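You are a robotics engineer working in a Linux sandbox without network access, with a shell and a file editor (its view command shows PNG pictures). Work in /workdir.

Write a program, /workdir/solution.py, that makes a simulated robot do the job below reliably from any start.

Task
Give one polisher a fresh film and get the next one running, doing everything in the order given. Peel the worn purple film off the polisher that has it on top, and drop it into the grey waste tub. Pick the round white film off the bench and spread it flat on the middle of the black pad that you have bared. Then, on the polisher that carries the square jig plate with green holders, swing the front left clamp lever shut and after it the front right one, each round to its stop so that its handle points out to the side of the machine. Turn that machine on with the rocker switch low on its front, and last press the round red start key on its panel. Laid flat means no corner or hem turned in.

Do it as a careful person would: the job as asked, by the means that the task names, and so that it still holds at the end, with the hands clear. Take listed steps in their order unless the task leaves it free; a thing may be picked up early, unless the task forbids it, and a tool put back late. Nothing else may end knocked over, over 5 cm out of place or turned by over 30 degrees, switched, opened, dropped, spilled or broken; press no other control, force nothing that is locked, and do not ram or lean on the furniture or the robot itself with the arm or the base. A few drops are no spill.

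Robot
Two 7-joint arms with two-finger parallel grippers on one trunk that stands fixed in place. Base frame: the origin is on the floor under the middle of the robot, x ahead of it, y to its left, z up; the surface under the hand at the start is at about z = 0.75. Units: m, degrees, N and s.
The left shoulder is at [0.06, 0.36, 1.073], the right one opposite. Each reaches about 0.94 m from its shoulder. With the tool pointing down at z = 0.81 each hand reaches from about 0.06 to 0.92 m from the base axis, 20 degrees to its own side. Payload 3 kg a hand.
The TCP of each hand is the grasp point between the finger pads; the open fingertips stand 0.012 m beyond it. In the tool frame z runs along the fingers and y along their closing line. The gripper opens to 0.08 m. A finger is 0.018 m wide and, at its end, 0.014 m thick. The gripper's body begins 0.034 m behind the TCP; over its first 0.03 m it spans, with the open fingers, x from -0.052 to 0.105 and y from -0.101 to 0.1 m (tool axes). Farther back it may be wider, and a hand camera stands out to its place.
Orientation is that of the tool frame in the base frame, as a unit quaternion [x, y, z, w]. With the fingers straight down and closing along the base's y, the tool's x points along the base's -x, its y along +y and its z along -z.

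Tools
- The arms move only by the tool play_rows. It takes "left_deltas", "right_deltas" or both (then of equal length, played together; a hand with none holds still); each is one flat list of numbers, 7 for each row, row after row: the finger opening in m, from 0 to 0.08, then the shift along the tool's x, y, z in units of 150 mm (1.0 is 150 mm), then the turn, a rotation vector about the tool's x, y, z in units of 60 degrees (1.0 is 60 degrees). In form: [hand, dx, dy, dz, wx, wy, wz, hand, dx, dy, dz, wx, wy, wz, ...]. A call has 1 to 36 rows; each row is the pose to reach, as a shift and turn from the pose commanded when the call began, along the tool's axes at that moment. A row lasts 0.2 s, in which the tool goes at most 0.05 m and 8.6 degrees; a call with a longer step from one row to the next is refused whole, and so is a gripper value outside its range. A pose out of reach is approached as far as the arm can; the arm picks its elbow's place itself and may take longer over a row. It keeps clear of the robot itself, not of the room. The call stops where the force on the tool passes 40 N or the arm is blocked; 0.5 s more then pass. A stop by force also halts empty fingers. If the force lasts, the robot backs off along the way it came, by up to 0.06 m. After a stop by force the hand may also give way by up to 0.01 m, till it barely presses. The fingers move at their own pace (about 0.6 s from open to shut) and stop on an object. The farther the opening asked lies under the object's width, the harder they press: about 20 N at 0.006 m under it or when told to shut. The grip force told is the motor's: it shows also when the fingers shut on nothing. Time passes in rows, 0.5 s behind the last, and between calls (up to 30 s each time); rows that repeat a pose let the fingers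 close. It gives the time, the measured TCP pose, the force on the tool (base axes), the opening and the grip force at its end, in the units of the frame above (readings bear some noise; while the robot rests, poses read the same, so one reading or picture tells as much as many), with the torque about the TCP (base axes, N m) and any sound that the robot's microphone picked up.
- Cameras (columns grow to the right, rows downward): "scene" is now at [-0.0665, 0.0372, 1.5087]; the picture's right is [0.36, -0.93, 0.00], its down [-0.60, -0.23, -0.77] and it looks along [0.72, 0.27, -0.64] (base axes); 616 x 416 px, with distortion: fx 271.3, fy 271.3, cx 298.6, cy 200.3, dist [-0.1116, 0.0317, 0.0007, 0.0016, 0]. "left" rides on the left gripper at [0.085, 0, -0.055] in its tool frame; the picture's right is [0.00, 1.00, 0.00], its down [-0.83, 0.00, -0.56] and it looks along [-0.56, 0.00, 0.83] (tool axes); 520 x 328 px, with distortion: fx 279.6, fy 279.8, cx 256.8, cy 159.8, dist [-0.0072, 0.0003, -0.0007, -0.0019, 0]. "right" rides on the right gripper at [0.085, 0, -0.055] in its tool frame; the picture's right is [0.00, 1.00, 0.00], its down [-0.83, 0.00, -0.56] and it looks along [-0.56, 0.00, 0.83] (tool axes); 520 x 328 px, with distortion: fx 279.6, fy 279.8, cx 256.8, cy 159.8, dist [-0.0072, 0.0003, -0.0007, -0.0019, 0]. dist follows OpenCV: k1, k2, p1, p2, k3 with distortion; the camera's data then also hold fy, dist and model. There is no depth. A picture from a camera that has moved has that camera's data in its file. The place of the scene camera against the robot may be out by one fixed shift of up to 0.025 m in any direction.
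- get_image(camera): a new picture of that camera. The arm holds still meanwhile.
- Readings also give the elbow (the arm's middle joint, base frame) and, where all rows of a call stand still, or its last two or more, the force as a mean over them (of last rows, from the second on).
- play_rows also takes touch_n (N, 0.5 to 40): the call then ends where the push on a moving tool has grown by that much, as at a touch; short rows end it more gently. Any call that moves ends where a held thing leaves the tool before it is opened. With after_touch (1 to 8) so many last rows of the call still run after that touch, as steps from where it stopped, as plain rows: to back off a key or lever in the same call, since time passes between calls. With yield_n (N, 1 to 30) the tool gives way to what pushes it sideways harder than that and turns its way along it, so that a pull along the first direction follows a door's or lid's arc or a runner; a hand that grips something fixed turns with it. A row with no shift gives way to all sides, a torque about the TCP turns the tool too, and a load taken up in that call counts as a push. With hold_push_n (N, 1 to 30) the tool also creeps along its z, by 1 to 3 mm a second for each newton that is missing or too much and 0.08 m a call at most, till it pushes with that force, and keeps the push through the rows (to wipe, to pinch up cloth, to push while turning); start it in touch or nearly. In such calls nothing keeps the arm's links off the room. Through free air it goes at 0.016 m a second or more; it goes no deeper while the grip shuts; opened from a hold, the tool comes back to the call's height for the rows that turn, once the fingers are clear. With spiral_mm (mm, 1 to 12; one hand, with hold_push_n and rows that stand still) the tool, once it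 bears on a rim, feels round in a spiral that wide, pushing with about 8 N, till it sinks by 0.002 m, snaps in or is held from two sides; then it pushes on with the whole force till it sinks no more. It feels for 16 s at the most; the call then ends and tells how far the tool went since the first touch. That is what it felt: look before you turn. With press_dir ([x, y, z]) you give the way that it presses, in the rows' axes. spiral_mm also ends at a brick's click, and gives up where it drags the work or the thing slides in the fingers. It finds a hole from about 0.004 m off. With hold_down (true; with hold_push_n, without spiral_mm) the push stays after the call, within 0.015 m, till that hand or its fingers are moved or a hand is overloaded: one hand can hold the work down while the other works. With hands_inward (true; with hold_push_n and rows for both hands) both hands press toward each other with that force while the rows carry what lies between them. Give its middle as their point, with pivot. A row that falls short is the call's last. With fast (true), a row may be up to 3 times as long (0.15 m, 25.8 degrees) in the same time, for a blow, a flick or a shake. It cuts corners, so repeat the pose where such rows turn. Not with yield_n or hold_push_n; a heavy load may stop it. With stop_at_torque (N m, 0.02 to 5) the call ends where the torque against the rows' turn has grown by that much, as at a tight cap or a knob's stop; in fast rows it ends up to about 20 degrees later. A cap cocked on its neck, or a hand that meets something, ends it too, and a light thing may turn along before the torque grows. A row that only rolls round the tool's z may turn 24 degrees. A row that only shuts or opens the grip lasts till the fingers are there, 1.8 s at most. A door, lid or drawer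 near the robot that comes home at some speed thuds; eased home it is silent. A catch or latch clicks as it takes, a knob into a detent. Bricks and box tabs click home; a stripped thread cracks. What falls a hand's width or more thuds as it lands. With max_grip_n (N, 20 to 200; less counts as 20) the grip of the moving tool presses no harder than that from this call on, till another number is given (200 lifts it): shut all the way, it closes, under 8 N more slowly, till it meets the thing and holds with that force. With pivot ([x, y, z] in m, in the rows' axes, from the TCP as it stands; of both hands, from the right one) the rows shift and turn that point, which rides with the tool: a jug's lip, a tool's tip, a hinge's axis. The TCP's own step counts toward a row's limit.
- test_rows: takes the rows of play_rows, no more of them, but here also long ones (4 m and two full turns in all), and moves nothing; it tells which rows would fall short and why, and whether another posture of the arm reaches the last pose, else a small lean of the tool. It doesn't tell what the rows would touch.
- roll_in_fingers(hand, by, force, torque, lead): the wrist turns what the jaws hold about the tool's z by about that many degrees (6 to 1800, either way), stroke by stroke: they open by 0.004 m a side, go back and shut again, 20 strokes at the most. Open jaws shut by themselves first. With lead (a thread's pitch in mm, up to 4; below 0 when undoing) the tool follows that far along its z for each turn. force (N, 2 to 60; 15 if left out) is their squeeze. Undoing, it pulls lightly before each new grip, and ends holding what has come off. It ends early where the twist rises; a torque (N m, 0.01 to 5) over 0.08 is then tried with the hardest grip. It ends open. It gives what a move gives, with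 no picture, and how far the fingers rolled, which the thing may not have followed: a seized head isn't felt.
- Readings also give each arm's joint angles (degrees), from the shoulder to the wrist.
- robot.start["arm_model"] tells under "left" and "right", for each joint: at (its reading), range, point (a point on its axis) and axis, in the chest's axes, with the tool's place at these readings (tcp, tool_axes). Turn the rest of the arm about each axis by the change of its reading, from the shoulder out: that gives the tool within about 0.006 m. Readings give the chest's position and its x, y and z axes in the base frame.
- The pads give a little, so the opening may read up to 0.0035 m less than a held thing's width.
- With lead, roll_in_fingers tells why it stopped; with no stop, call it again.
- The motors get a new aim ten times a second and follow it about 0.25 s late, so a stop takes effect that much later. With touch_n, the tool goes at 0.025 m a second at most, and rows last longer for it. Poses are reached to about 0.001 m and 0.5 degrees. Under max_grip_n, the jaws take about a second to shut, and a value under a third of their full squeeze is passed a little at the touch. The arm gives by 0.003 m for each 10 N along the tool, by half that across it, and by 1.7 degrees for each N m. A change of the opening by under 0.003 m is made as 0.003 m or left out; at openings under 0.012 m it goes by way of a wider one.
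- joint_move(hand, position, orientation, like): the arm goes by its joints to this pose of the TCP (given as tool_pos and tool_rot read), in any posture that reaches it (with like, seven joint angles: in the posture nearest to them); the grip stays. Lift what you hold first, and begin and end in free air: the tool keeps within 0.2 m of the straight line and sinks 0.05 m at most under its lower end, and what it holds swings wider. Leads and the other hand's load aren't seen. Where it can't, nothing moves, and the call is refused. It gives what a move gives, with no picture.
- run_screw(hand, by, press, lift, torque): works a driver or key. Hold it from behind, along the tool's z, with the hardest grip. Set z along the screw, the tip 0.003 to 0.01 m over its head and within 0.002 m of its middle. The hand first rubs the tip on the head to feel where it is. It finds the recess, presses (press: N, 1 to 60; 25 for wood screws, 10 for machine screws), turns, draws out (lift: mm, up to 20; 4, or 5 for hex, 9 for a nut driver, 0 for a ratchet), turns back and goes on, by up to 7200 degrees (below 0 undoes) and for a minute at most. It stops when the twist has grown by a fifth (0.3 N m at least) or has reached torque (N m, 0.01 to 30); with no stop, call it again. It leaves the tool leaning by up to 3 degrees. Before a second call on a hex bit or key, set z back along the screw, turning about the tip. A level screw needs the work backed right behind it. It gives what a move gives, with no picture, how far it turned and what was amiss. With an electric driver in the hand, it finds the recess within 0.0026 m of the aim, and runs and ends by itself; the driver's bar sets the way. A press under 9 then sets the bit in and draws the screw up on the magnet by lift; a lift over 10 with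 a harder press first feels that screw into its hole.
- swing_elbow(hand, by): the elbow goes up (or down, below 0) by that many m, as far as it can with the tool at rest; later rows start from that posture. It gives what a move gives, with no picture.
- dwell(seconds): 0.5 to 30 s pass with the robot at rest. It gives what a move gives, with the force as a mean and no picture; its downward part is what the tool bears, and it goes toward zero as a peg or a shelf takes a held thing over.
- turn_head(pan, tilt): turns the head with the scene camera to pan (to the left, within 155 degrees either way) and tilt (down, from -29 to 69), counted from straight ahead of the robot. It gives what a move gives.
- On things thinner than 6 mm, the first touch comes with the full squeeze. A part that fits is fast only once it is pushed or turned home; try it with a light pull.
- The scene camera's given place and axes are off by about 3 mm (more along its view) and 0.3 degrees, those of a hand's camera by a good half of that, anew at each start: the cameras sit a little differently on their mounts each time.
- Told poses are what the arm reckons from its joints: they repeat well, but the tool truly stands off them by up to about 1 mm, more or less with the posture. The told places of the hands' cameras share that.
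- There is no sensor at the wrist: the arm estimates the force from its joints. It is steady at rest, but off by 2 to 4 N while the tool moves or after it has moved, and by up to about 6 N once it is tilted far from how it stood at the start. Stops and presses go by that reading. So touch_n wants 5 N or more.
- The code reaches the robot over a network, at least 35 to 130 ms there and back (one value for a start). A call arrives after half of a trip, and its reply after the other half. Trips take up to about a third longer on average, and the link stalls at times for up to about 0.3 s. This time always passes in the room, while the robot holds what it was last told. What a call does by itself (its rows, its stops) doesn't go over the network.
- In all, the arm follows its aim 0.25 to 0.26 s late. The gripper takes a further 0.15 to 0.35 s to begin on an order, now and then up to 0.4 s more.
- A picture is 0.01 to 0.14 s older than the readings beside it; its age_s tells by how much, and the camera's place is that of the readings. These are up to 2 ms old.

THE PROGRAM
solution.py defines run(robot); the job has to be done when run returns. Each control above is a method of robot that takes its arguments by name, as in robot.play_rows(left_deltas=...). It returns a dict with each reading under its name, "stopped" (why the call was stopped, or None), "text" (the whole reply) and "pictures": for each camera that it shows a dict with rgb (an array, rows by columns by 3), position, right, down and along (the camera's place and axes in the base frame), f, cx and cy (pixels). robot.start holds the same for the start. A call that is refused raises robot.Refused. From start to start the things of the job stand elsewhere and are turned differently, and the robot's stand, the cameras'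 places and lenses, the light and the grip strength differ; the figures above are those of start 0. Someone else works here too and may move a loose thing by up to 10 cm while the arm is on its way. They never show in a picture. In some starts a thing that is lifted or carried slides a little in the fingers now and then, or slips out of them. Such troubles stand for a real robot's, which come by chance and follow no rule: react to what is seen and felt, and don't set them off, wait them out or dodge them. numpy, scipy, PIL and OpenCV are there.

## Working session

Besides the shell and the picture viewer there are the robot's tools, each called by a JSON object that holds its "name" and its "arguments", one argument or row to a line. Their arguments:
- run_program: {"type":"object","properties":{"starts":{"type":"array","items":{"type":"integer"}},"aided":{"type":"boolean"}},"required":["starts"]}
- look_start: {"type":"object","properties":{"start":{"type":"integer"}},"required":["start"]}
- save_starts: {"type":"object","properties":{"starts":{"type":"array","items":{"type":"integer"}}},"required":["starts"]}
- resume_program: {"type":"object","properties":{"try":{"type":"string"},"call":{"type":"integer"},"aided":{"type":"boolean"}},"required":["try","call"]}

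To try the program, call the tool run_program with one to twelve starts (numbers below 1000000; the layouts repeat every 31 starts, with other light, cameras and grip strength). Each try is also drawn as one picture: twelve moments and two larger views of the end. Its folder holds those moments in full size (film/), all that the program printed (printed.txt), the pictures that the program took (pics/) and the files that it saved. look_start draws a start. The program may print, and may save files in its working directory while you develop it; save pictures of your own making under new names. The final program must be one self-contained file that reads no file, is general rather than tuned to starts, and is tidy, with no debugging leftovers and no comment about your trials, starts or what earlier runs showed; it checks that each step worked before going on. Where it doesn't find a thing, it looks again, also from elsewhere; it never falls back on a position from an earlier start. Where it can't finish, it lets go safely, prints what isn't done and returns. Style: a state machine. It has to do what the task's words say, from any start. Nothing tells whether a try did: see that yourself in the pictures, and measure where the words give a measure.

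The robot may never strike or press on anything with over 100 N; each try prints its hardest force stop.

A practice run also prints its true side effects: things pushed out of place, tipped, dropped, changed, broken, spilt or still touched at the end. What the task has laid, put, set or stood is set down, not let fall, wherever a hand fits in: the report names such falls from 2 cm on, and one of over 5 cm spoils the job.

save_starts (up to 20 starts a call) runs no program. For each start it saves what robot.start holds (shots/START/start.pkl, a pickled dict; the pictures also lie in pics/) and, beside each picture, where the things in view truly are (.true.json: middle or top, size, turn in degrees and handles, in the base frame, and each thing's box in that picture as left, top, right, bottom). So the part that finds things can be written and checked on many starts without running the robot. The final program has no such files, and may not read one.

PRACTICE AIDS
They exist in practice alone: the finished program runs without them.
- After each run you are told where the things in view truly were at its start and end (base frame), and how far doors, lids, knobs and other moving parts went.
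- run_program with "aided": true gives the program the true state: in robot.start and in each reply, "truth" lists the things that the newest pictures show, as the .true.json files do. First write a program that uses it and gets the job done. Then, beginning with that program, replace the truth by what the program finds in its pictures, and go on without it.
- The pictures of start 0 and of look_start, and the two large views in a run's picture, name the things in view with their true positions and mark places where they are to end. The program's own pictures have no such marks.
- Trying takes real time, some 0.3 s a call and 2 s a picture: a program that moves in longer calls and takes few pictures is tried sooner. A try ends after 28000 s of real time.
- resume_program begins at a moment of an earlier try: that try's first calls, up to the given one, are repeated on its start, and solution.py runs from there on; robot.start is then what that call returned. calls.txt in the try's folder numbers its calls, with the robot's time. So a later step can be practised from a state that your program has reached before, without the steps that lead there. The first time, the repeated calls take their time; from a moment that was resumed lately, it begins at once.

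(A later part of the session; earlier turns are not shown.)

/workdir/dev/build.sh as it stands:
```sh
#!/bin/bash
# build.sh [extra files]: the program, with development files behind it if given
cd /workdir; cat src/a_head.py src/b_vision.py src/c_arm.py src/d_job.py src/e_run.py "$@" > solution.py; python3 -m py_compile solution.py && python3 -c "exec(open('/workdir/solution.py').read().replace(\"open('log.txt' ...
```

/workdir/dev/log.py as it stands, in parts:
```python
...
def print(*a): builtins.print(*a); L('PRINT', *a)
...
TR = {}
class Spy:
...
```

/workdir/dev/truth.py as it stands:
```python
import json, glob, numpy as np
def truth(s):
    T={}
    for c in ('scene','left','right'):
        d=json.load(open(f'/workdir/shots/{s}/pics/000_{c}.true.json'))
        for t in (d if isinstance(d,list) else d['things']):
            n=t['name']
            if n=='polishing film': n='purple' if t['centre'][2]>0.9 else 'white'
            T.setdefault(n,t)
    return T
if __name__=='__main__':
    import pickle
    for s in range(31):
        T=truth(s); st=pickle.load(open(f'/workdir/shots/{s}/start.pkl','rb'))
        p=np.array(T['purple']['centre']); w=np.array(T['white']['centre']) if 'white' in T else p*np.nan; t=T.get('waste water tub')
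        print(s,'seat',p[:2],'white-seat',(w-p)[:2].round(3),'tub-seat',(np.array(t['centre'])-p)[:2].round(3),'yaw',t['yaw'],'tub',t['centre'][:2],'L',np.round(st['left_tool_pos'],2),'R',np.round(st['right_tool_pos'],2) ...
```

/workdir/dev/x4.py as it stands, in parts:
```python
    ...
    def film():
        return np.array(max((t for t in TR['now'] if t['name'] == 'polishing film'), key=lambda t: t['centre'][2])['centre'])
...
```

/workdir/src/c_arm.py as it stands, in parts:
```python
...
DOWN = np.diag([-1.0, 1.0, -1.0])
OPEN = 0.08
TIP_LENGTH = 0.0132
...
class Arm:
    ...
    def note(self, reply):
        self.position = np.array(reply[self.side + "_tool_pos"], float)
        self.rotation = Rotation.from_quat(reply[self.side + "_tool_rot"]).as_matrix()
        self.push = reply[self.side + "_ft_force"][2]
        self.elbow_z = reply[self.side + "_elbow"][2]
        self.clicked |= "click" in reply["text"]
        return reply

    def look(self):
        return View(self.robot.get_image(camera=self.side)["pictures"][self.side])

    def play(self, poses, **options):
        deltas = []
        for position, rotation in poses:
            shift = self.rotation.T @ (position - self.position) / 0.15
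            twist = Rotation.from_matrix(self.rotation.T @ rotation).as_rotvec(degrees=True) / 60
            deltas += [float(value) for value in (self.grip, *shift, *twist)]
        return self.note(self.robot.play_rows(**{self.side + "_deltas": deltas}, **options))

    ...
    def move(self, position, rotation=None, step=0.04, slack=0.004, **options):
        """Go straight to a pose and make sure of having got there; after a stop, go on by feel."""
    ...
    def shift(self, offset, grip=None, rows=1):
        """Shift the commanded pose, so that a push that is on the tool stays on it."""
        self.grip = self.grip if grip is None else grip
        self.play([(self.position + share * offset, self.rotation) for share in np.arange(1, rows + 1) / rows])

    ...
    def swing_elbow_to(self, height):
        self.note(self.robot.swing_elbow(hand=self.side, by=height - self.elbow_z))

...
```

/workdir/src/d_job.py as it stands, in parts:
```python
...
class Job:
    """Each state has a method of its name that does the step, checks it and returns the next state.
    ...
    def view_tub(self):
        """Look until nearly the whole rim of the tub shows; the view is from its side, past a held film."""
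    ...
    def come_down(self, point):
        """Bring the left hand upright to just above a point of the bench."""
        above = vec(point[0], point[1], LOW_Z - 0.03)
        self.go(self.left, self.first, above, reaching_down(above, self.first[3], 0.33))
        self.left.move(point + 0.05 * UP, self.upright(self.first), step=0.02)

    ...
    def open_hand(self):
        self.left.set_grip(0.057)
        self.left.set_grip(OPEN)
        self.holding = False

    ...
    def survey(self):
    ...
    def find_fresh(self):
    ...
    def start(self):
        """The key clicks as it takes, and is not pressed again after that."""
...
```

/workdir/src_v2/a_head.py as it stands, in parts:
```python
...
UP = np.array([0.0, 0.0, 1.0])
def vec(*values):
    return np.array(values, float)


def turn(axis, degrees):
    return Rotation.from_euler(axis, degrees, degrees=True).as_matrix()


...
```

```bash
cd /workdir && for r in runs/007* runs/008* runs/009* runs/010*; do echo "== $r"; grep -v ' t=\|^left\|^right\|^chest\|^head' $r/printed.txt | sed 's/\[\[[0-9.]*, [0-9.]*, /[/; s/\], \[[0-9.]*, [0-9.]*, / /g' | cut -c1-120 | grep -v ' down \| open ' | tail -14; done
```

```text
== runs/007_start0
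(('t', 0.008), 0.02, 8, 0, 0.0)
    W [0.491, 0.4, 0.75] top 0.751 [0.75 0.75 0.75 0.75]] 1.0
    W up [0.49, 0.4, 0.751] top 0.752 [0.75 0.75 0.75 0.75]] 1.0
    W after [0.49, 0.4, 0.751] top 0.752 [0.75 0.75 0.75 0.75]] 1.0
== runs/007_start1
  File "solution.py", line 85, in run
    b.path('left', [(V(w[0]-0.02,w[1],1.12),DOWN),(w+V(0,0,0.06),DOWN)])
    ~~~~~~^^^^^^^^^^^^^^^^^^^^^^^^^^^^^^^^^^^^^^^^^^^^^^^^^^^^^^^^^^^^^^
  File "solution.py", line 43, in path
    rep = s.note(s.r.play_rows(**{h + '_deltas': s.rows(h, poses[:36])}, **kw)); poses = poses[36:]
                 ~~~~~~~~~~~~~^^^^^^^^^^^^^^^^^^^^^^^^^^^^^^^^^^^^^^^^^^^^^^^^
           ~~~~~~~~~~~~^^
Refused: 0.0801 is not a number from 0 to 0.08
== runs/007_start4
  File "solution.py", line 85, in run
    b.path('left', [(V(w[0]-0.02,w[1],1.12),DOWN),(w+V(0,0,0.06),DOWN)])
    ~~~~~~^^^^^^^^^^^^^^^^^^^^^^^^^^^^^^^^^^^^^^^^^^^^^^^^^^^^^^^^^^^^^^
  File "solution.py", line 43, in path
    rep = s.note(s.r.play_rows(**{h + '_deltas': s.rows(h, poses[:36])}, **kw)); poses = poses[36:]
                 ~~~~~~~~~~~~~^^^^^^^^^^^^^^^^^^^^^^^^^^^^^^^^^^^^^^^^^^^^^^^^
           ~~~~~~~~~~~~^^
Refused: 0.0802 is not a number from 0 to 0.08
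== runs/007_start6
(('r', 0.0085), 0.023, 8, 0, 0.0)
    W [0.491, 0.402, 0.75] top 0.75 [0.75 0.75 0.75 0.75]] 1.0
    W up [0.49, 0.401, 0.75] top 0.75 [0.75 0.75 0.75 0.75]] 1.0
    W after [0.49, 0.401, 0.75] top 0.75 [0.75 0.75 0.75 0.75]] 1.0
== runs/007_start7
(('t', 0.012), 0.04, 8, 0, 0.008)
    W [0.436, 0.35, 0.756] top 0.767 [0.754 0.753 0.76 0.758]] 0.95
    W up [0.429, 0.35, 0.771] top 0.812 [0.784 0.783 0.751 0.751]] 0.88
    W after [0.432, 0.35, 0.754] top 0.776 [0.756 0.756 0.753 0.751]] 1.0
== runs/007_start9
  File "solution.py", line 85, in run
    b.path('left', [(V(w[0]-0.02,w[1],1.12),DOWN),(w+V(0,0,0.06),DOWN)])
    ~~~~~~^^^^^^^^^^^^^^^^^^^^^^^^^^^^^^^^^^^^^^^^^^^^^^^^^^^^^^^^^^^^^^
  File "solution.py", line 43, in path
    rep = s.note(s.r.play_rows(**{h + '_deltas': s.rows(h, poses[:36])}, **kw)); poses = poses[36:]
                 ~~~~~~~~~~~~~^^^^^^^^^^^^^^^^^^^^^^^^^^^^^^^^^^^^^^^^^^^^^^^^
           ~~~~~~~~~~~~^^
Refused: 0.0801 is not a number from 0 to 0.08
== runs/008_start12
    0.080>0.040 [0.541, 0.4, 0.759] top 0.787 [0.772, 0.75, 0.764, 0.75] 0.7
    0.080>0.040 up [0.538, 0.398, 0.835] top 0.861 [0.817, 0.813, 0.824, 0.826] 0.58
    0.080>0.040 after [0.541, 0.404, 0.755] top 0.765 [0.765, 0.75, 0.754, 0.75] 1.0
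    0.080>0.030 [0.541, 0.402, 0.762] top 0.79 [0.765, 0.751, 0.759, 0.762] 0.58
    0.080>0.030 up [0.535, 0.404, 0.829] top 0.862 [0.826, 0.814, 0.832, 0.828] 0.69
    0.080>0.030 after [0.537, 0.404, 0.758] top 0.768 [0.758, 0.756, 0.762, 0.753] 1.0
    0.080>0.022 [0.542, 0.405, 0.763] top 0.788 [0.771, 0.75, 0.759, 0.75] 0.5
    0.080>0.022 up [0.536, 0.406, 0.836] top 0.859 [0.849, 0.821, 0.836, 0.814] 0.52
    0.080>0.022 after [0.531, 0.407, 0.76] top 0.776 [0.776, 0.752, 0.768, 0.755] 0.99
    0.060>0.016 [0.534, 0.411, 0.761] top 0.786 [0.786, 0.751, 0.761, 0.757] 0.56
    0.060>0.016 up [0.533, 0.411, 0.832] top 0.866 [0.864, 0.814, 0.83, 0.806] 0.51
    0.060>0.016 after [0.532, 0.411, 0.762] top 0.796 [0.796, 0.75, 0.766, 0.751] 0.82
== runs/009_start12
    (0.075, 0.068) [0.54, 0.4, 0.752] top 0.757 [0.75, 0.75, 0.75, 0.75] 1.0 gap 0.074 0.1 z 0.7632 4.5 
    (0.075, 0.068) [0.541, 0.4, 0.755] top 0.77 [0.75, 0.75, 0.75, 0.75] 1.0 gap 0.0661 0.6 z 0.7632 4.6 
    (0.075, 0.068) up [0.54, 0.401, 0.75] top 0.75 [0.75, 0.75, 0.75, 0.75] 1.0 gap 0.068 0.0 z 0.8091 -0.6 
    (0.075, 0.068) after [0.54, 0.401, 0.75] top 0.75 [0.75, 0.75, 0.75, 0.75] 1.0 gap 0.08 0.1 z 0.8299 -1.2 
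    (0.072, 0.06) [0.54, 0.401, 0.752] top 0.756 [0.75, 0.75, 0.75, 0.75] 1.0 gap 0.0699 0.1 z 0.7633 3.7 
    (0.072, 0.06) [0.54, 0.401, 0.754] top 0.765 [0.75, 0.75, 0.75, 0.75] 1.0 gap 0.06 0.6 z 0.7633 3.9 
    (0.072, 0.06) up [0.54, 0.4, 0.75] top 0.75 [0.75, 0.75, 0.75, 0.75] 1.0 gap 0.0599 0.0 z 0.8086 -2.5 
    (0.072, 0.06) after [0.54, 0.4, 0.75] top 0.75 [0.75, 0.75, 0.75, 0.75] 1.0 gap 0.0799 0.1 z 0.8302 -1.5 
    (0.066, 0.053) [0.54, 0.4, 0.754] top 0.762 [0.75, 0.75, 0.75, 0.75] 1.0 gap 0.0652 0.5 z 0.7631 5.7 
    (0.066, 0.053) [0.54, 0.4, 0.757] top 0.771 [0.75, 0.751, 0.75, 0.751] 0.91 gap 0.0525 0.6 z 0.7631 3.8 
    (0.066, 0.053) up [0.54, 0.402, 0.75] top 0.751 [0.751, 0.75, 0.75, 0.75] 1.0 gap 0.0523 0.0 z 0.8096 -0.2 
    (0.066, 0.053) after [0.54, 0.402, 0.75] top 0.751 [0.751, 0.75, 0.75, 0.75] 1.0 gap 0.08 0.1 z 0.8302 -1.0 
== runs/010_start12
    lift [0.54, 0.399, 0.75] top 0.75 [0.75, 0.75, 0.75, 0.75] 1.0 w 0.090 gap 0.0419 0.0 z 0.7704 -0.8 
    shut [0.54, 0.399, 0.75] top 0.75 [0.75, 0.75, 0.75, 0.75] 1.0 w 0.090 gap 0.0349 0.0 z 0.7705 -0.8 
    A up [0.54, 0.399, 0.75] top 0.75 [0.75, 0.75, 0.75, 0.75] 1.0 w 0.090 gap 0.0349 0.1 z 0.8502 -0.6 
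    A wait [0.54, 0.399, 0.75] top 0.75 [0.75, 0.75, 0.75, 0.75] 1.0 w 0.090 gap 0.0349 0.0 z 0.8501 -0.7 
    A after [0.54, 0.399, 0.75] top 0.75 [0.75, 0.75, 0.75, 0.75] 1.0 w 0.090 gap 0.08 0.2 z 0.8302 -1.6 
    B [0.54, 0.402, 0.752] top 0.756 [0.75, 0.75, 0.75, 0.75] 1.0 w 0.090 gap 0.07 0.5 z 0.7632 4.8 
    B [0.54, 0.402, 0.753] top 0.759 [0.75, 0.75, 0.75, 0.75] 1.0 w 0.088 gap 0.0636 0.2 z 0.7632 4.6 
    B [0.54, 0.402, 0.756] top 0.768 [0.75, 0.751, 0.75, 0.75] 0.95 w 0.078 gap 0.0539 0.8 z 0.7632 5.7 
    B [0.54, 0.402, 0.757] top 0.771 [0.75, 0.751, 0.75, 0.751] 0.9 w 0.073 gap 0.0479 0.1 z 0.7632 5.9 
    lift [0.54, 0.402, 0.759] top 0.773 [0.75, 0.75, 0.75, 0.75] 0.89 w 0.073 gap 0.048 0.7 z 0.7651 -0.7 
    shut [0.54, 0.399, 0.759] top 0.777 [0.75, 0.75, 0.75, 0.75] 0.8 w 0.062 gap 0.0312 0.0 z 0.7654 -0.4 
    B up [0.54, 0.399, 0.839] top 0.859 [0.825, 0.824, 0.828, 0.821] 0.63 w 0.059 gap 0.0312 0.1 z 0.8498 -1.3 
    B wait [0.54, 0.399, 0.839] top 0.859 [0.824, 0.824, 0.828, 0.821] 0.63 w 0.059 gap 0.0312 0.5 z 0.8497 -1.2 
    B after [0.539, 0.406, 0.75] top 0.752 [0.752, 0.75, 0.75, 0.751] 1.0 w 0.098 gap 0.08 0.0 z 0.8297 -0.8 
```

```bash
cd /workdir && python3 dev/truth.py | awk '{print $1, $3,$4,$5}' | tr -d '[]' | awk '{printf "%s:%s,%s  ", $1,$2,$3}'; echo
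cat > dev/xlib.py <<'EOF'

def setup(robot):
    spy = Spy(robot); spy.verbose = False; job = Job(spy); job.survey(); job.view_tub(); job.find_fresh(); a = job.left
    return spy, job, a
def TF(a):
    return min((t for t in TR['now'] if t['name'] == 'polishing film'), key=lambda t: np.linalg.norm(np.array(t['centre']) - a.position))
def SF(a, z=0.75):
    t = TF(a); return 't%.0f c%s o%.2f' % ((t['top_z'] - z) * 1e3, ','.join(str(round((c[2] - z) * 1e3)) for c in t['own_corners']), t['lies_open'])
def film_yaw(t):
    c = np.array(t['own_corners']); v = c[2] + c[3] - c[0] - c[1]; return (np.degrees(np.arctan2(v[1], v[0])) + 90) % 180 - 90
def trials(robot, strategies, count=20, limit=0.007):
    spy, job, a = setup(robot)
    home = job.film.copy(); job.come_down(home); a.look(); rng = np.random.default_rng(int(abs(spy.start['left_tool_pos'][1]) * 1e4) + int(home[0] * 1e6))
    a.move(home + 0.033 * UP); a.swing_elbow_to(1.12); names = list(strategies); k0 = rng.integers(len(names))
    for n in range(count):
        name = names[(k0 + n) % len(names)]; t = TF(a); before = t['top_z'] - 0.75
        if before > limit or np.linalg.norm((np.array(t['centre']) - home)[:2]) > 0.03: break
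        off = vec(0.001, 0, 0) + rng.normal(size=3) * vec(0.0012, 0.001, 0); c = np.array(t['centre']) + off; c[2] = 0.75
        yaw = float(np.clip(film_yaw(t), -15, 15)); R = turn('z', yaw) @ DOWN; a.grip = OPEN
        a.move(c + 0.033 * UP, R, step=0.02); notes = []
        strategies[name](job, a, c, lambda: notes.append('%.0fN y%.0f %s' % (a.push - a.free, (TF(a)['centre'][1] - c[1]) * 1e3, SF(a))))
        a.move(home + 0.1 * UP, R, slack=0.015); a.move(home + 0.1 * UP + vec(0, 0.03, 0), R, slack=0.015); spy.dwell(seconds=3)
        a.move(home + 0.038 * UP, turn('z', yaw - np.clip(film_yaw(TF(a)), -15, 15)) @ DOWN if TF(a)['centre'][2] > 0.78 else R, step=0.02, slack=0.015)
        held = TF(a)['centre'][2] > 0.765; hs = SF(a)
        job.open_hand(); a.look()
        L('X', name, 'HELD' if held else 'LOST', 'dent %.0f>%.0f' % (before * 1e3, (TF(a)['top_z'] - 0.75) * 1e3), 'off', (off[:2] * 1e3).round().astype(int), '|', ' | '.join(notes), '| H', hs, '| E', SF(a))
def touch(a, c, depth):
    touching = c + TIP_LENGTH * UP; R = a.rotation
    a.move(touching + 0.01 * UP, step=0.01, touch_n=15); a.free = a.push
    a.play([(touching + h * UP, R) for h in [0.007, 0.004, 0.001] + [-depth] * 3])
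def plan(depth, *steps):
    def f(job, a, c, note):
        touch(a, c, depth); note()
        for lift, g in steps: a.shift(lift * 0.001 * UP, g * 0.001); note()
        a.shift(0.022 * UP, rows=3); note()
    return f
EOF
cat > dev/x10.py <<'EOF'
def run(robot):
    trials(robot, {
     'B': plan(0.001, (0, 68), (0, 56), (3, 45), (3, 30)),
     'C': plan(0.001, (0, 57), (3, 30)),
     'E': plan(0.001, (0, 65), (3, 48), (2, 30)),
     'F': plan(0.0002, (0, 68), (0, 56), (0, 46), (3, 30)),
    })
EOF
cat > dev/xs.py <<'EOF'
import sys,glob,re,collections
rows=[]
for r in sys.argv[1:]:
  for d in sorted(glob.glob('/workdir/runs/%s_*'%r)):
    L=[l.split() for l in open(d+'/log.txt') if l.startswith('X ')]
    print(d[14:],' '.join('%s%s%s'%(l[1],'+' if l[2]=='HELD' else '-',l[4].split('>')[1]) for l in L)); rows+=L
S=collections.defaultdict(list)
for l in rows: a,b=map(int,l[4].split('>')); S[l[1]].append((l[2]=='HELD',b-a))
for k,v in sorted(S.items()): print(k,'n',len(v),'held',sum(h for h,_ in v),'dent>=3:',sum(d>=3 for _,d in v),'>=8:',sum(d>=8 for _,d in v))
EOF
dev/build.sh dev/log.py dev/xlib.py dev/x10.py
```

```text
0:0.762,0.419  1:0.762,0.469  2:0.612,0.419  3:0.712,0.369  4:0.712,0.419  5:0.662,0.419  6:0.762,0.419  7:0.712,0.369  8:0.612,0.419  9:0.712,0.469  10:0.762,0.469  11:0.712,0.419  12:0.812,0.419  13:0.712,0.469  14:0.712,0.469  15:0.762,0.469  16:0.712,0.419  17:0.712,0.469  18:0.712,0.419  19:0.762,0.469  20:0.712,0.369  21:0.662,0.419  22:0.562,0.469  23:0.762,0.469  24:0.612,0.419  25:0.712,0.419  26:0.762,0.469  27:0.662,0.469  28:0.812,0.419  29:0.612,0.419  30:0.762,0.369  
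built
```

{"name": "run_program", "arguments": {
  "starts": [62,64,67,69,74,84],
  "aided": true
}}

```text
start 62: the program ran to its end; ended at 99 s after 72 calls; force stops 0; side effects: none; picture: runs/031_start62/film.png
truly, at the start (base frame, m): polishing film middle [0.762, 0.419, 1.019], its own corners [[0.717, 0.464, 1.019], [0.717, 0.374, 1.019], [0.807, 0.374, 1.019], [0.807, 0.464, 1.019]], 100% lying open; waste water tub middle [0.478, 0.047, 0.8], turned 105.0 degrees; polishing film middle [0.49, 0.4, 0.75], its own corners [[0.445, 0.445, 0.75], [0.445, 0.355, 0.75], [0.535, 0.355, 0.75], [0.535, 0.445, 0.75]], 100% lying open; first polisher pad seat top [0.762, 0.419, 1.019], turned -90.0 degrees; front left clamp lever middle [0.658, 0.014, 1.043], turned to 115.0 degrees (shut 0.0, open 115.0); front right clamp lever middle [0.652, -0.162, 1.043], turned to 115.0 degrees (shut 0.0, open 115.0); mains switch middle [0.589, -0.152, 0.785], turned to -12.0 degrees (shut -12.0, open 12.0); start key middle [0.609, -0.125, 0.87], slid to -0.0 (shut 0.0, open 0.001); front right clamp lever middle [0.647, 0.324, 1.043], turned to 112.0 degrees (shut 0.0, open 115.0); front left clamp lever middle [0.651, 0.501, 1.043], turned to 115.0 degrees (shut 0.0, open 115.0); rubber polishing pad middle [0.762, 0.419, 1.016], turned -90.0 degrees; platen middle [0.762, 0.419, 1.008], turned to -0.0 degrees (shut 0.0, open 360.0); back right clamp lever middle [0.863, 0.325, 1.043], turned to 115.0 degrees (shut 0.0, open 115.0); back left clamp lever middle [0.861, 0.502, 1.043], turned to 115.0 degrees (shut 0.0, open 115.0); clear key middle [0.604, 0.384, 0.87], slid to -0.0 (shut 0.0, open 0.001); jog key middle [0.604, 0.406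, 0.87], slid to -0.0 (shut 0.0, open 0.001)
truly, at the end (base frame, m): polishing film middle [0.762, 0.419, 1.019], its own corners [[0.717, 0.464, 1.019], [0.717, 0.374, 1.019], [0.807, 0.374, 1.019], [0.807, 0.464, 1.019]], 100% lying open; waste water tub middle [0.478, 0.047, 0.8], turned 105.0 degrees; polishing film middle [0.491, 0.403, 0.752], its own corners [[0.446, 0.447, 0.75], [0.446, 0.358, 0.752], [0.535, 0.358, 0.75], [0.535, 0.448, 0.75]], 100% lying open; first polisher pad seat top [0.762, 0.419, 1.019], turned -90.0 degrees; front left clamp lever middle [0.658, 0.014, 1.043], turned to 115.0 degrees (shut 0.0, open 115.0); front right clamp lever middle [0.652, -0.162, 1.043], turned to 115.0 degrees (shut 0.0, open 115.0); mains switch middle [0.589, -0.152, 0.785], turned to -12.0 degrees (shut -12.0, open 12.0); start key middle [0.609, -0.125, 0.87], slid to -0.0 (shut 0.0, open 0.001); masking tape roll middle [0.644, 0.223, 0.76], turned -60.0 degrees; first fibre polisher middle [0.73, 0.416, 0.912], turned -90.0 degrees; front right clamp lever middle [0.647, 0.324, 1.043], turned to 112.0 degrees (shut 0.0, open 115.0); front left clamp lever middle [0.651, 0.501, 1.043], turned to 115.0 degrees (shut 0.0, open 115.0); platen middle [0.762, 0.419, 1.008], turned to -0.0 degrees (shut 0.0, open 360.0); rubber polishing pad middle [0.762, 0.419, 1.016], turned -90.0 degrees; rubber polishing pad middle [0.798, 0.174, 0.815], turned -93.0 degrees; clear plastic tub middle [0.795, 0.145, 0.787], turned -93.0 degrees
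truly, parts that move: front left clamp lever turns from 0 (shut) to 115 (open) degrees: 115 at the start, 115 to 115 on the way, 115 at the end; front right clamp lever turns from 0 (shut) to 115 (open) degrees: 115 at the start, 115 to 115 on the way, 115 at the end; mains switch turns from -12 (shut) to 12 (open) degrees: -12 at the start, -12 to -12 on the way, -12 at the end; start key slides from 0 (shut) to 1 (open) mm: -0 at the start, -0 to -0 on the way, -0 at the end; front right clamp lever turns from 0 (shut) to 115 (open) degrees: 112 at the start, 112 to 112 on the way, 112 at the end; front left clamp lever turns from 0 (shut) to 115 (open) degrees: 115 at the start, 115 to 115 on the way, 115 at the end; platen turns from 0 (shut) to 360 (open) degrees: -0 at the start, -0 to -0 on the way, -0 at the end; back right clamp lever turns from 0 (shut) to 115 (open) degrees: 115 at the start, 115 to 115 on the way, 115 at the end

start 64: the program ran to its end; ended at 140 s after 100 calls; force stops 0; side effects: none; picture: runs/031_start64/film.png
truly, at the start (base frame, m): polishing film middle [0.612, 0.419, 1.019], its own corners [[0.567, 0.464, 1.019], [0.567, 0.374, 1.019], [0.657, 0.374, 1.019], [0.657, 0.464, 1.019]], 100% lying open; waste water tub middle [0.309, 0.083, 0.8], turned 88.0 degrees; polishing film middle [0.34, 0.4, 0.75], its own corners [[0.295, 0.445, 0.75], [0.295, 0.355, 0.75], [0.385, 0.355, 0.75], [0.385, 0.445, 0.75]], 100% lying open; first polisher pad seat top [0.612, 0.419, 1.019], turned -90.0 degrees; front left clamp lever middle [0.508, 0.014, 1.043], turned to 115.0 degrees (shut 0.0, open 115.0); front right clamp lever middle [0.502, -0.162, 1.043], turned to 115.0 degrees (shut 0.0, open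 115.0); mains switch middle [0.439, -0.152, 0.785], turned to -12.0 degrees (shut -12.0, open 12.0); start key middle [0.459, -0.125, 0.87], slid to -0.0 (shut 0.0, open 0.001); front right clamp lever middle [0.497, 0.324, 1.043], turned to 112.0 degrees (shut 0.0, open 115.0); green-holder polishing jig middle [0.611, -0.073, 1.029], turned -91.0 degrees; front left clamp lever middle [0.501, 0.501, 1.043], turned to 115.0 degrees (shut 0.0, open 115.0); rubber polishing pad middle [0.612, 0.419, 1.016], turned -90.0 degrees; platen middle [0.612, 0.419, 1.008], turned to -0.0 degrees (shut 0.0, open 360.0); back right clamp lever middle [0.701, -0.181, 1.043], turned to 0.0 degrees (shut 0.0, open 115.0); back right clamp lever middle [0.713, 0.325, 1.043], turned to 115.0 degrees (shut 0.0, open 115.0); bottle cap middle [0.463, 0.117, 0.902], turned -70.0 degrees
truly, at the end (base frame, m): polishing film middle [0.612, 0.419, 1.019], its own corners [[0.567, 0.464, 1.019], [0.567, 0.374, 1.019], [0.657, 0.374, 1.019], [0.657, 0.464, 1.019]], 100% lying open; polishing film middle [0.343, 0.385, 0.752], its own corners [[0.291, 0.421, 0.75], [0.307, 0.333, 0.751], [0.396, 0.349, 0.752], [0.379, 0.437, 0.752]], 100% lying open; first polisher pad seat top [0.612, 0.419, 1.019], turned -90.0 degrees; front left clamp lever middle [0.508, 0.014, 1.043], turned to 115.0 degrees (shut 0.0, open 115.0); front right clamp lever middle [0.502, -0.162, 1.043], turned to 115.0 degrees (shut 0.0, open 115.0); mains switch middle [0.439, -0.152, 0.785], turned to -12.0 degrees (shut -12.0, open 12.0); start key middle [0.459, -0.125, 0.87], slid to -0.0 (shut 0.0, open 0.001); mains switch middle [0.434, 0.334, 0.785], turned to 12.0 degrees (shut -12.0, open 12.0); masking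 tape roll middle [0.494, 0.223, 0.76], turned -60.0 degrees; first fibre polisher middle [0.58, 0.416, 0.912], turned -90.0 degrees; water bottle middle [0.463, 0.117, 0.828], turned -70.0 degrees; front right clamp lever middle [0.497, 0.324, 1.043], turned to 112.0 degrees (shut 0.0, open 115.0); front left clamp lever middle [0.501, 0.501, 1.043], turned to 115.0 degrees (shut 0.0, open 115.0); bottle cap middle [0.463, 0.117, 0.902], turned -70.0 degrees; platen middle [0.612, 0.419, 1.008], turned to -0.0 degrees (shut 0.0, open 360.0); rubber polishing pad middle [0.612, 0.419, 1.016], turned -90.0 degrees
truly, parts that move: front left clamp lever turns from 0 (shut) to 115 (open) degrees: 115 at the start, 115 to 115 on the way, 115 at the end; front right clamp lever turns from 0 (shut) to 115 (open) degrees: 115 at the start, 115 to 115 on the way, 115 at the end; mains switch turns from -12 (shut) to 12 (open) degrees: -12 at the start, -12 to -12 on the way, -12 at the end; start key slides from 0 (shut) to 1 (open) mm: -0 at the start, -0 to -0 on the way, -0 at the end; front right clamp lever turns from 0 (shut) to 115 (open) degrees: 112 at the start, 112 to 112 on the way, 112 at the end; front left clamp lever turns from 0 (shut) to 115 (open) degrees: 115 at the start, 115 to 115 on the way, 115 at the end; platen turns from 0 (shut) to 360 (open) degrees: -0 at the start, -0 to -0 on the way, -0 at the end; back right clamp lever turns from 0 (shut) to 115 (open) degrees: 0 at the start, 0 to 0 on the way, 0 at the end

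start 67: the program ran to its end; ended at 441 s after 300 calls; force stops 0; side effects: none; picture: runs/031_start67/film.png
truly, at the start (base frame, m): polishing film middle [0.662, 0.419, 1.019], its own corners [[0.617, 0.464, 1.019], [0.617, 0.374, 1.019], [0.707, 0.374, 1.019], [0.707, 0.464, 1.019]], 100% lying open; waste water tub middle [0.359, 0.064, 0.8], turned 3.0 degrees; polishing film middle [0.39, 0.4, 0.75], its own corners [[0.345, 0.445, 0.75], [0.345, 0.355, 0.75], [0.435, 0.355, 0.75], [0.435, 0.445, 0.75]], 100% lying open; first polisher pad seat top [0.662, 0.419, 1.019], turned -90.0 degrees; front left clamp lever middle [0.558, 0.014, 1.043], turned to 115.0 degrees (shut 0.0, open 115.0); front right clamp lever middle [0.552, -0.162, 1.043], turned to 115.0 degrees (shut 0.0, open 115.0); mains switch middle [0.489, -0.152, 0.785], turned to -12.0 degrees (shut -12.0, open 12.0); start key middle [0.509, -0.125, 0.87], slid to -0.0 (shut 0.0, open 0.001); front right clamp lever middle [0.547, 0.324, 1.043], turned to 112.0 degrees (shut 0.0, open 115.0); front left clamp lever middle [0.551, 0.501, 1.043], turned to 115.0 degrees (shut 0.0, open 115.0); rubber polishing pad middle [0.662, 0.419, 1.016], turned -90.0 degrees; green-holder polishing jig middle [0.661, -0.072, 1.029], turned -91.0 degrees; platen middle [0.662, 0.419, 1.008], turned to -0.0 degrees (shut 0.0, open 360.0); bottle cap middle [0.513, 0.117, 0.902], turned -70.0 degrees; back right clamp lever middle [0.763, 0.326, 1.043], turned to 115.0 degrees (shut 0.0, open 115.0); back right clamp lever middle [0.751, -0.181, 1.043], turned to 0.0 degrees (shut 0.0, open 115.0)
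truly, at the end (base frame, m): polishing film middle [0.662, 0.419, 1.019], its own corners [[0.617, 0.464, 1.019], [0.617, 0.374, 1.019], [0.707, 0.374, 1.019], [0.707, 0.464, 1.019]], 100% lying open; waste water tub middle [0.359, 0.064, 0.8], turned 3.0 degrees; polishing film middle [0.388, 0.389, 0.751], its own corners [[0.341, 0.431, 0.75], [0.346, 0.341, 0.75], [0.436, 0.347, 0.75], [0.43, 0.436, 0.75]], 100% lying open; first polisher pad seat top [0.662, 0.419, 1.019], turned -90.0 degrees; front left clamp lever middle [0.558, 0.014, 1.043], turned to 115.0 degrees (shut 0.0, open 115.0); front right clamp lever middle [0.552, -0.162, 1.043], turned to 115.0 degrees (shut 0.0, open 115.0); mains switch middle [0.489, -0.152, 0.785], turned to -12.0 degrees (shut -12.0, open 12.0); start key middle [0.509, -0.125, 0.87], slid to -0.0 (shut 0.0, open 0.001); masking tape roll middle [0.544, 0.223, 0.76], turned -60.0 degrees; first fibre polisher middle [0.63, 0.416, 0.912], turned -90.0 degrees; front right clamp lever middle [0.547, 0.324, 1.043], turned to 112.0 degrees (shut 0.0, open 115.0); water bottle middle [0.513, 0.117, 0.828], turned -70.0 degrees; bottle cap middle [0.513, 0.117, 0.902], turned -70.0 degrees; platen middle [0.662, 0.419, 1.008], turned to -0.0 degrees (shut 0.0, open 360.0); rubber polishing pad middle [0.662, 0.419, 1.016], turned -90.0 degrees; rubber polishing pad middle [0.697, 0.197, 0.815], turned -93.0 degrees
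truly, parts that move: front left clamp lever turns from 0 (shut) to 115 (open) degrees: 115 at the start, 115 to 115 on the way, 115 at the end; front right clamp lever turns from 0 (shut) to 115 (open) degrees: 115 at the start, 115 to 115 on the way, 115 at the end; mains switch turns from -12 (shut) to 12 (open) degrees: -12 at the start, -12 to -12 on the way, -12 at the end; start key slides from 0 (shut) to 1 (open) mm: -0 at the start, -0 to -0 on the way, -0 at the end; front right clamp lever turns from 0 (shut) to 115 (open) degrees: 112 at the start, 112 to 112 on the way, 112 at the end; front left clamp lever turns from 0 (shut) to 115 (open) degrees: 115 at the start, 115 to 115 on the way, 115 at the end; platen turns from 0 (shut) to 360 (open) degrees: -0 at the start, -0 to -0 on the way, -0 at the end; back right clamp lever turns from 0 (shut) to 115 (open) degrees: 115 at the start, 115 to 115 on the way, 115 at the end

start 69: the program ran to its end; ended at 181 s after 129 calls; force stops 0; side effects: none; picture: runs/031_start69/film.png
truly, at the start (base frame, m): polishing film middle [0.712, 0.369, 1.019], its own corners [[0.667, 0.414, 1.019], [0.667, 0.324, 1.019], [0.757, 0.324, 1.019], [0.757, 0.414, 1.019]], 100% lying open; waste water tub middle [0.42, 0.086, 0.8], turned -10.0 degrees; polishing film middle [0.44, 0.35, 0.75], its own corners [[0.395, 0.395, 0.75], [0.395, 0.305, 0.75], [0.485, 0.305, 0.75], [0.485, 0.395, 0.75]], 100% lying open; first polisher pad seat top [0.712, 0.369, 1.019], turned -90.0 degrees; front left clamp lever middle [0.608, -0.036, 1.043], turned to 115.0 degrees (shut 0.0, open 115.0); front right clamp lever middle [0.602, -0.212, 1.043], turned to 115.0 degrees (shut 0.0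, open 115.0); mains switch middle [0.539, -0.202, 0.785], turned to -12.0 degrees (shut -12.0, open 12.0); start key middle [0.559, -0.175, 0.87], slid to -0.0 (shut 0.0, open 0.001); front right clamp lever middle [0.597, 0.274, 1.043], turned to 112.0 degrees (shut 0.0, open 115.0); back right clamp lever middle [0.801, -0.231, 1.043], turned to 0.0 degrees (shut 0.0, open 115.0); green-holder polishing jig middle [0.711, -0.123, 1.029], turned -91.0 degrees; platen middle [0.718, -0.12, 1.008], turned to 0.0 degrees (shut 0.0, open 360.0); front left clamp lever middle [0.601, 0.451, 1.043], turned to 115.0 degrees (shut 0.0, open 115.0); rubber polishing pad middle [0.712, 0.369, 1.016], turned -90.0 degrees; platen middle [0.712, 0.369, 1.008], turned to -0.0 degrees (shut 0.0, open 360.0); back right clamp lever middle [0.813, 0.275, 1.043], turned to 115.0 degrees (shut 0.0, open 115.0)
truly, at the end (base frame, m): polishing film middle [0.712, 0.369, 1.019], its own corners [[0.667, 0.414, 1.019], [0.667, 0.324, 1.019], [0.757, 0.324, 1.019], [0.757, 0.414, 1.019]], 100% lying open; waste water tub middle [0.42, 0.086, 0.8], turned -10.0 degrees; polishing film middle [0.441, 0.363, 0.752], its own corners [[0.387, 0.395, 0.75], [0.408, 0.309, 0.755], [0.495, 0.329, 0.751], [0.474, 0.417, 0.75]], 100% lying open; front left clamp lever middle [0.608, -0.036, 1.043], turned to 115.0 degrees (shut 0.0, open 115.0); front right clamp lever middle [0.602, -0.212, 1.043], turned to 115.0 degrees (shut 0.0, open 115.0); mains switch middle [0.539, -0.202, 0.785], turned to -12.0 degrees (shut -12.0, open 12.0); start key middle [0.559, -0.175, 0.87], slid to -0.0 (shut 0.0, open 0.001); masking tape roll middle [0.594, 0.173, 0.76], turned -60.0 degrees; first fibre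 polisher middle [0.68, 0.366, 0.912], turned -90.0 degrees; water bottle middle [0.563, 0.067, 0.828], turned -70.0 degrees; bottle cap middle [0.563, 0.067, 0.902], turned -70.0 degrees; rubber polishing pad middle [0.712, 0.369, 1.016], turned -90.0 degrees; clear plastic tub middle [0.745, 0.095, 0.787], turned -93.0 degrees; fibre connector middle [0.431, 0.75, 0.866], turned -177.0 degrees; fibre connector middle [0.704, 0.656, 0.839], turned -119.0 degrees; cable tail middle [0.61, 0.723, 0.838]
truly, parts that move: front left clamp lever turns from 0 (shut) to 115 (open) degrees: 115 at the start, 115 to 115 on the way, 115 at the end; front right clamp lever turns from 0 (shut) to 115 (open) degrees: 115 at the start, 115 to 115 on the way, 115 at the end; mains switch turns from -12 (shut) to 12 (open) degrees: -12 at the start, -12 to -12 on the way, -12 at the end; start key slides from 0 (shut) to 1 (open) mm: -0 at the start, -0 to -0 on the way, -0 at the end; front right clamp lever turns from 0 (shut) to 115 (open) degrees: 112 at the start, 112 to 112 on the way, 112 at the end; back right clamp lever turns from 0 (shut) to 115 (open) degrees: 0 at the start, 0 to 0 on the way, 0 at the end; platen turns from 0 (shut) to 360 (open) degrees: 0 at the start, 0 to 0 on the way, 0 at the end; front left clamp lever turns from 0 (shut) to 115 (open) degrees: 115 at the start, 115 to 115 on the way, 115 at the end

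start 74: the program ran to its end; ended at 419 s after 299 calls; force stops 0; side effects: none; picture: runs/031_start74/film.png
truly, at the start (base frame, m): polishing film middle [0.812, 0.419, 1.019], its own corners [[0.767, 0.464, 1.019], [0.767, 0.374, 1.019], [0.857, 0.374, 1.019], [0.857, 0.464, 1.019]], 100% lying open; waste water tub middle [0.525, 0.062, 0.8], turned -3.0 degrees; polishing film middle [0.54, 0.4, 0.75], its own corners [[0.495, 0.445, 0.75], [0.495, 0.355, 0.75], [0.585, 0.355, 0.75], [0.585, 0.445, 0.75]], 100% lying open; first polisher pad seat top [0.812, 0.419, 1.019], turned -90.0 degrees; front left clamp lever middle [0.708, 0.014, 1.043], turned to 115.0 degrees (shut 0.0, open 115.0); front right clamp lever middle [0.702, -0.162, 1.043], turned to 115.0 degrees (shut 0.0, open 115.0); mains switch middle [0.639, -0.152, 0.785], turned to -12.0 degrees (shut -12.0, open 12.0); start key middle [0.659, -0.125, 0.87], slid to -0.0 (shut 0.0, open 0.001); front right clamp lever middle [0.697, 0.324, 1.043], turned to 112.0 degrees (shut 0.0, open 115.0); front left clamp lever middle [0.701, 0.501, 1.043], turned to 115.0 degrees (shut 0.0, open 115.0); green-holder polishing jig middle [0.811, -0.073, 1.029], turned -91.0 degrees
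truly, at the end (base frame, m): polishing film middle [0.812, 0.419, 1.019], its own corners [[0.767, 0.464, 1.019], [0.767, 0.374, 1.019], [0.857, 0.374, 1.019], [0.857, 0.464, 1.019]], 100% lying open; waste water tub middle [0.525, 0.062, 0.8], turned -3.0 degrees; polishing film middle [0.536, 0.389, 0.751], its own corners [[0.49, 0.433, 0.752], [0.492, 0.343, 0.752], [0.582, 0.346, 0.752], [0.58, 0.435, 0.751]], 100% lying open; first polisher pad seat top [0.812, 0.419, 1.019], turned -90.0 degrees; front left clamp lever middle [0.708, 0.014, 1.043], turned to 115.0 degrees (shut 0.0, open 115.0); front right clamp lever middle [0.702, -0.162, 1.043], turned to 115.0 degrees (shut 0.0, open 115.0); mains switch middle [0.639, -0.152, 0.785], turned to -12.0 degrees (shut -12.0, open 12.0); start key middle [0.659, -0.125, 0.87], slid to -0.0 (shut 0.0, open 0.001); first fibre polisher middle [0.78, 0.416, 0.912], turned -90.0 degrees; front right clamp lever middle [0.697, 0.324, 1.043], turned to 112.0 degrees (shut 0.0, open 115.0); front left clamp lever middle [0.701, 0.501, 1.043], turned to 115.0 degrees (shut 0.0, open 115.0); bottle cap middle [0.663, 0.117, 0.902], turned -70.0 degrees; platen middle [0.812, 0.419, 1.008], turned to -0.0 degrees (shut 0.0, open 360.0); rubber polishing pad middle [0.812, 0.419, 1.016], turned -90.0 degrees; rubber polishing pad middle [0.848, 0.197, 0.815], turned -93.0 degrees; rubber polishing pad middle [0.848, 0.191, 0.815], turned -93.0 degrees
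truly, parts that move: front left clamp lever turns from 0 (shut) to 115 (open) degrees: 115 at the start, 115 to 115 on the way, 115 at the end; front right clamp lever turns from 0 (shut) to 115 (open) degrees: 115 at the start, 115 to 115 on the way, 115 at the end; mains switch turns from -12 (shut) to 12 (open) degrees: -12 at the start, -12 to -12 on the way, -12 at the end; start key slides from 0 (shut) to 1 (open) mm: -0 at the start, -0 to -0 on the way, -0 at the end; front right clamp lever turns from 0 (shut) to 115 (open) degrees: 112 at the start, 112 to 112 on the way, 112 at the end; front left clamp lever turns from 0 (shut) to 115 (open) degrees: 115 at the start, 115 to 115 on the way, 115 at the end; platen turns from 0 (shut) to 360 (open) degrees: -0 at the start, -0 to -0 on the way, -0 at the end; down key slides from 0 (shut) to 1 (open) mm: -0 at the start, -0 to -0 on the way, -0 at the end

start 84: the program crashed; ended at 36 s after 27 calls; force stops 0; side effects: film white is still touched; picture: runs/031_start84/film.png
truly, at the start (base frame, m): polishing film middle [0.562, 0.469, 1.019], its own corners [[0.517, 0.514, 1.019], [0.517, 0.424, 1.019], [0.607, 0.424, 1.019], [0.607, 0.514, 1.019]], 100% lying open; waste water tub middle [0.265, 0.184, 0.8], turned -104.0 degrees; polishing film middle [0.29, 0.45, 0.75], its own corners [[0.245, 0.495, 0.75], [0.245, 0.405, 0.75], [0.335, 0.405, 0.75], [0.335, 0.495, 0.75]], 100% lying open; first polisher pad seat top [0.562, 0.469, 1.019], turned -90.0 degrees; front left clamp lever middle [0.458, 0.064, 1.043], turned to 115.0 degrees (shut 0.0, open 115.0); front right clamp lever middle [0.452, -0.112, 1.043], turned to 115.0 degrees (shut 0.0, open 115.0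); mains switch middle [0.389, -0.102, 0.785], turned to -12.0 degrees (shut -12.0, open 12.0); start key middle [0.409, -0.075, 0.87], slid to -0.0 (shut 0.0, open 0.001); front right clamp lever middle [0.447, 0.374, 1.043], turned to 112.0 degrees (shut 0.0, open 115.0); front left clamp lever middle [0.451, 0.551, 1.043], turned to 115.0 degrees (shut 0.0, open 115.0); rubber polishing pad middle [0.562, 0.469, 1.016], turned -90.0 degrees; platen middle [0.562, 0.469, 1.008], turned to -0.0 degrees (shut 0.0, open 360.0); green-holder polishing jig middle [0.561, -0.022, 1.029], turned -91.0 degrees; back right clamp lever middle [0.663, 0.375, 1.043], turned to 115.0 degrees (shut 0.0, open 115.0); platen middle [0.568, -0.02, 1.008], turned to 0.0 degrees (shut 0.0, open 360.0); back right clamp lever middle [0.651, -0.131, 1.043], turned to 0.0 degrees (shut 0.0, open 115.0)
truly, at the end (base frame, m): polishing film middle [0.562, 0.469, 1.019], its own corners [[0.517, 0.514, 1.019], [0.517, 0.424, 1.019], [0.607, 0.424, 1.019], [0.607, 0.514, 1.019]], 100% lying open; waste water tub middle [0.265, 0.184, 0.8], turned -104.0 degrees; polishing film middle [0.296, 0.454, 0.821], its own corners [[0.251, 0.472, 0.799], [0.252, 0.425, 0.814], [0.34, 0.427, 0.811], [0.34, 0.476, 0.801]], 55% lying open; first polisher pad seat top [0.562, 0.469, 1.019], turned -90.0 degrees; front left clamp lever middle [0.458, 0.064, 1.043], turned to 115.0 degrees (shut 0.0, open 115.0); front right clamp lever middle [0.452, -0.112, 1.043], turned to 115.0 degrees (shut 0.0, open 115.0); mains switch middle [0.389, -0.102, 0.785], turned to -12.0 degrees (shut -12.0, open 12.0); start key middle [0.409, -0.075, 0.87], slid to -0.0 (shut 0.0, open 0.001); mains switch middle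 [0.384, 0.384, 0.785], turned to 12.0 degrees (shut -12.0, open 12.0); masking tape roll middle [0.444, 0.273, 0.76], turned -60.0 degrees; first fibre polisher middle [0.53, 0.466, 0.912], turned -90.0 degrees; front right clamp lever middle [0.447, 0.374, 1.043], turned to 112.0 degrees (shut 0.0, open 115.0); front left clamp lever middle [0.451, 0.551, 1.043], turned to 115.0 degrees (shut 0.0, open 115.0); platen middle [0.562, 0.469, 1.008], turned to -0.0 degrees (shut 0.0, open 360.0); rubber polishing pad middle [0.562, 0.469, 1.016], turned -90.0 degrees; front left clamp lever middle [0.617, -0.715, 1.043], turned to 115.0 degrees (shut 0.0, open 115.0)
truly, parts that move: front left clamp lever turns from 0 (shut) to 115 (open) degrees: 115 at the start, 115 to 115 on the way, 115 at the end; front right clamp lever turns from 0 (shut) to 115 (open) degrees: 115 at the start, 115 to 115 on the way, 115 at the end; mains switch turns from -12 (shut) to 12 (open) degrees: -12 at the start, -12 to -12 on the way, -12 at the end; start key slides from 0 (shut) to 1 (open) mm: -0 at the start, -0 to -0 on the way, -0 at the end; front right clamp lever turns from 0 (shut) to 115 (open) degrees: 112 at the start, 112 to 112 on the way, 112 at the end; front left clamp lever turns from 0 (shut) to 115 (open) degrees: 115 at the start, 115 to 115 on the way, 115 at the end; platen turns from 0 (shut) to 360 (open) degrees: -0 at the start, -0 to -0 on the way, -0 at the end; back right clamp lever turns from 0 (shut) to 115 (open) degrees: 115 at the start, 115 to 115 on the way, 115 at the end
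Traceback (most recent call last):
  File "solution.py", line 863, in run
    trials(robot, {
    ~~~~~~^^^^^^^^^
  File "solution.py", line 847, in trials
    a.move(home + 0.1 * UP, R, slack=0.015); a.move(home + 0.1 * UP + vec(0, 0.03, 0), R, slack=0.015); spy.dwell(seconds=3)
    ~~~~~~^^^^^^^^^^^^^^^^^^^^^^^^^^^^^^^^^
  File "solution.py", line 280, in move
    raise Trouble(f"the {self.side} hand cannot reach {np.round(position, 3)}")
<run_path>.Trouble: the left hand cannot reach [0.293 0.451 0.85 ]
```

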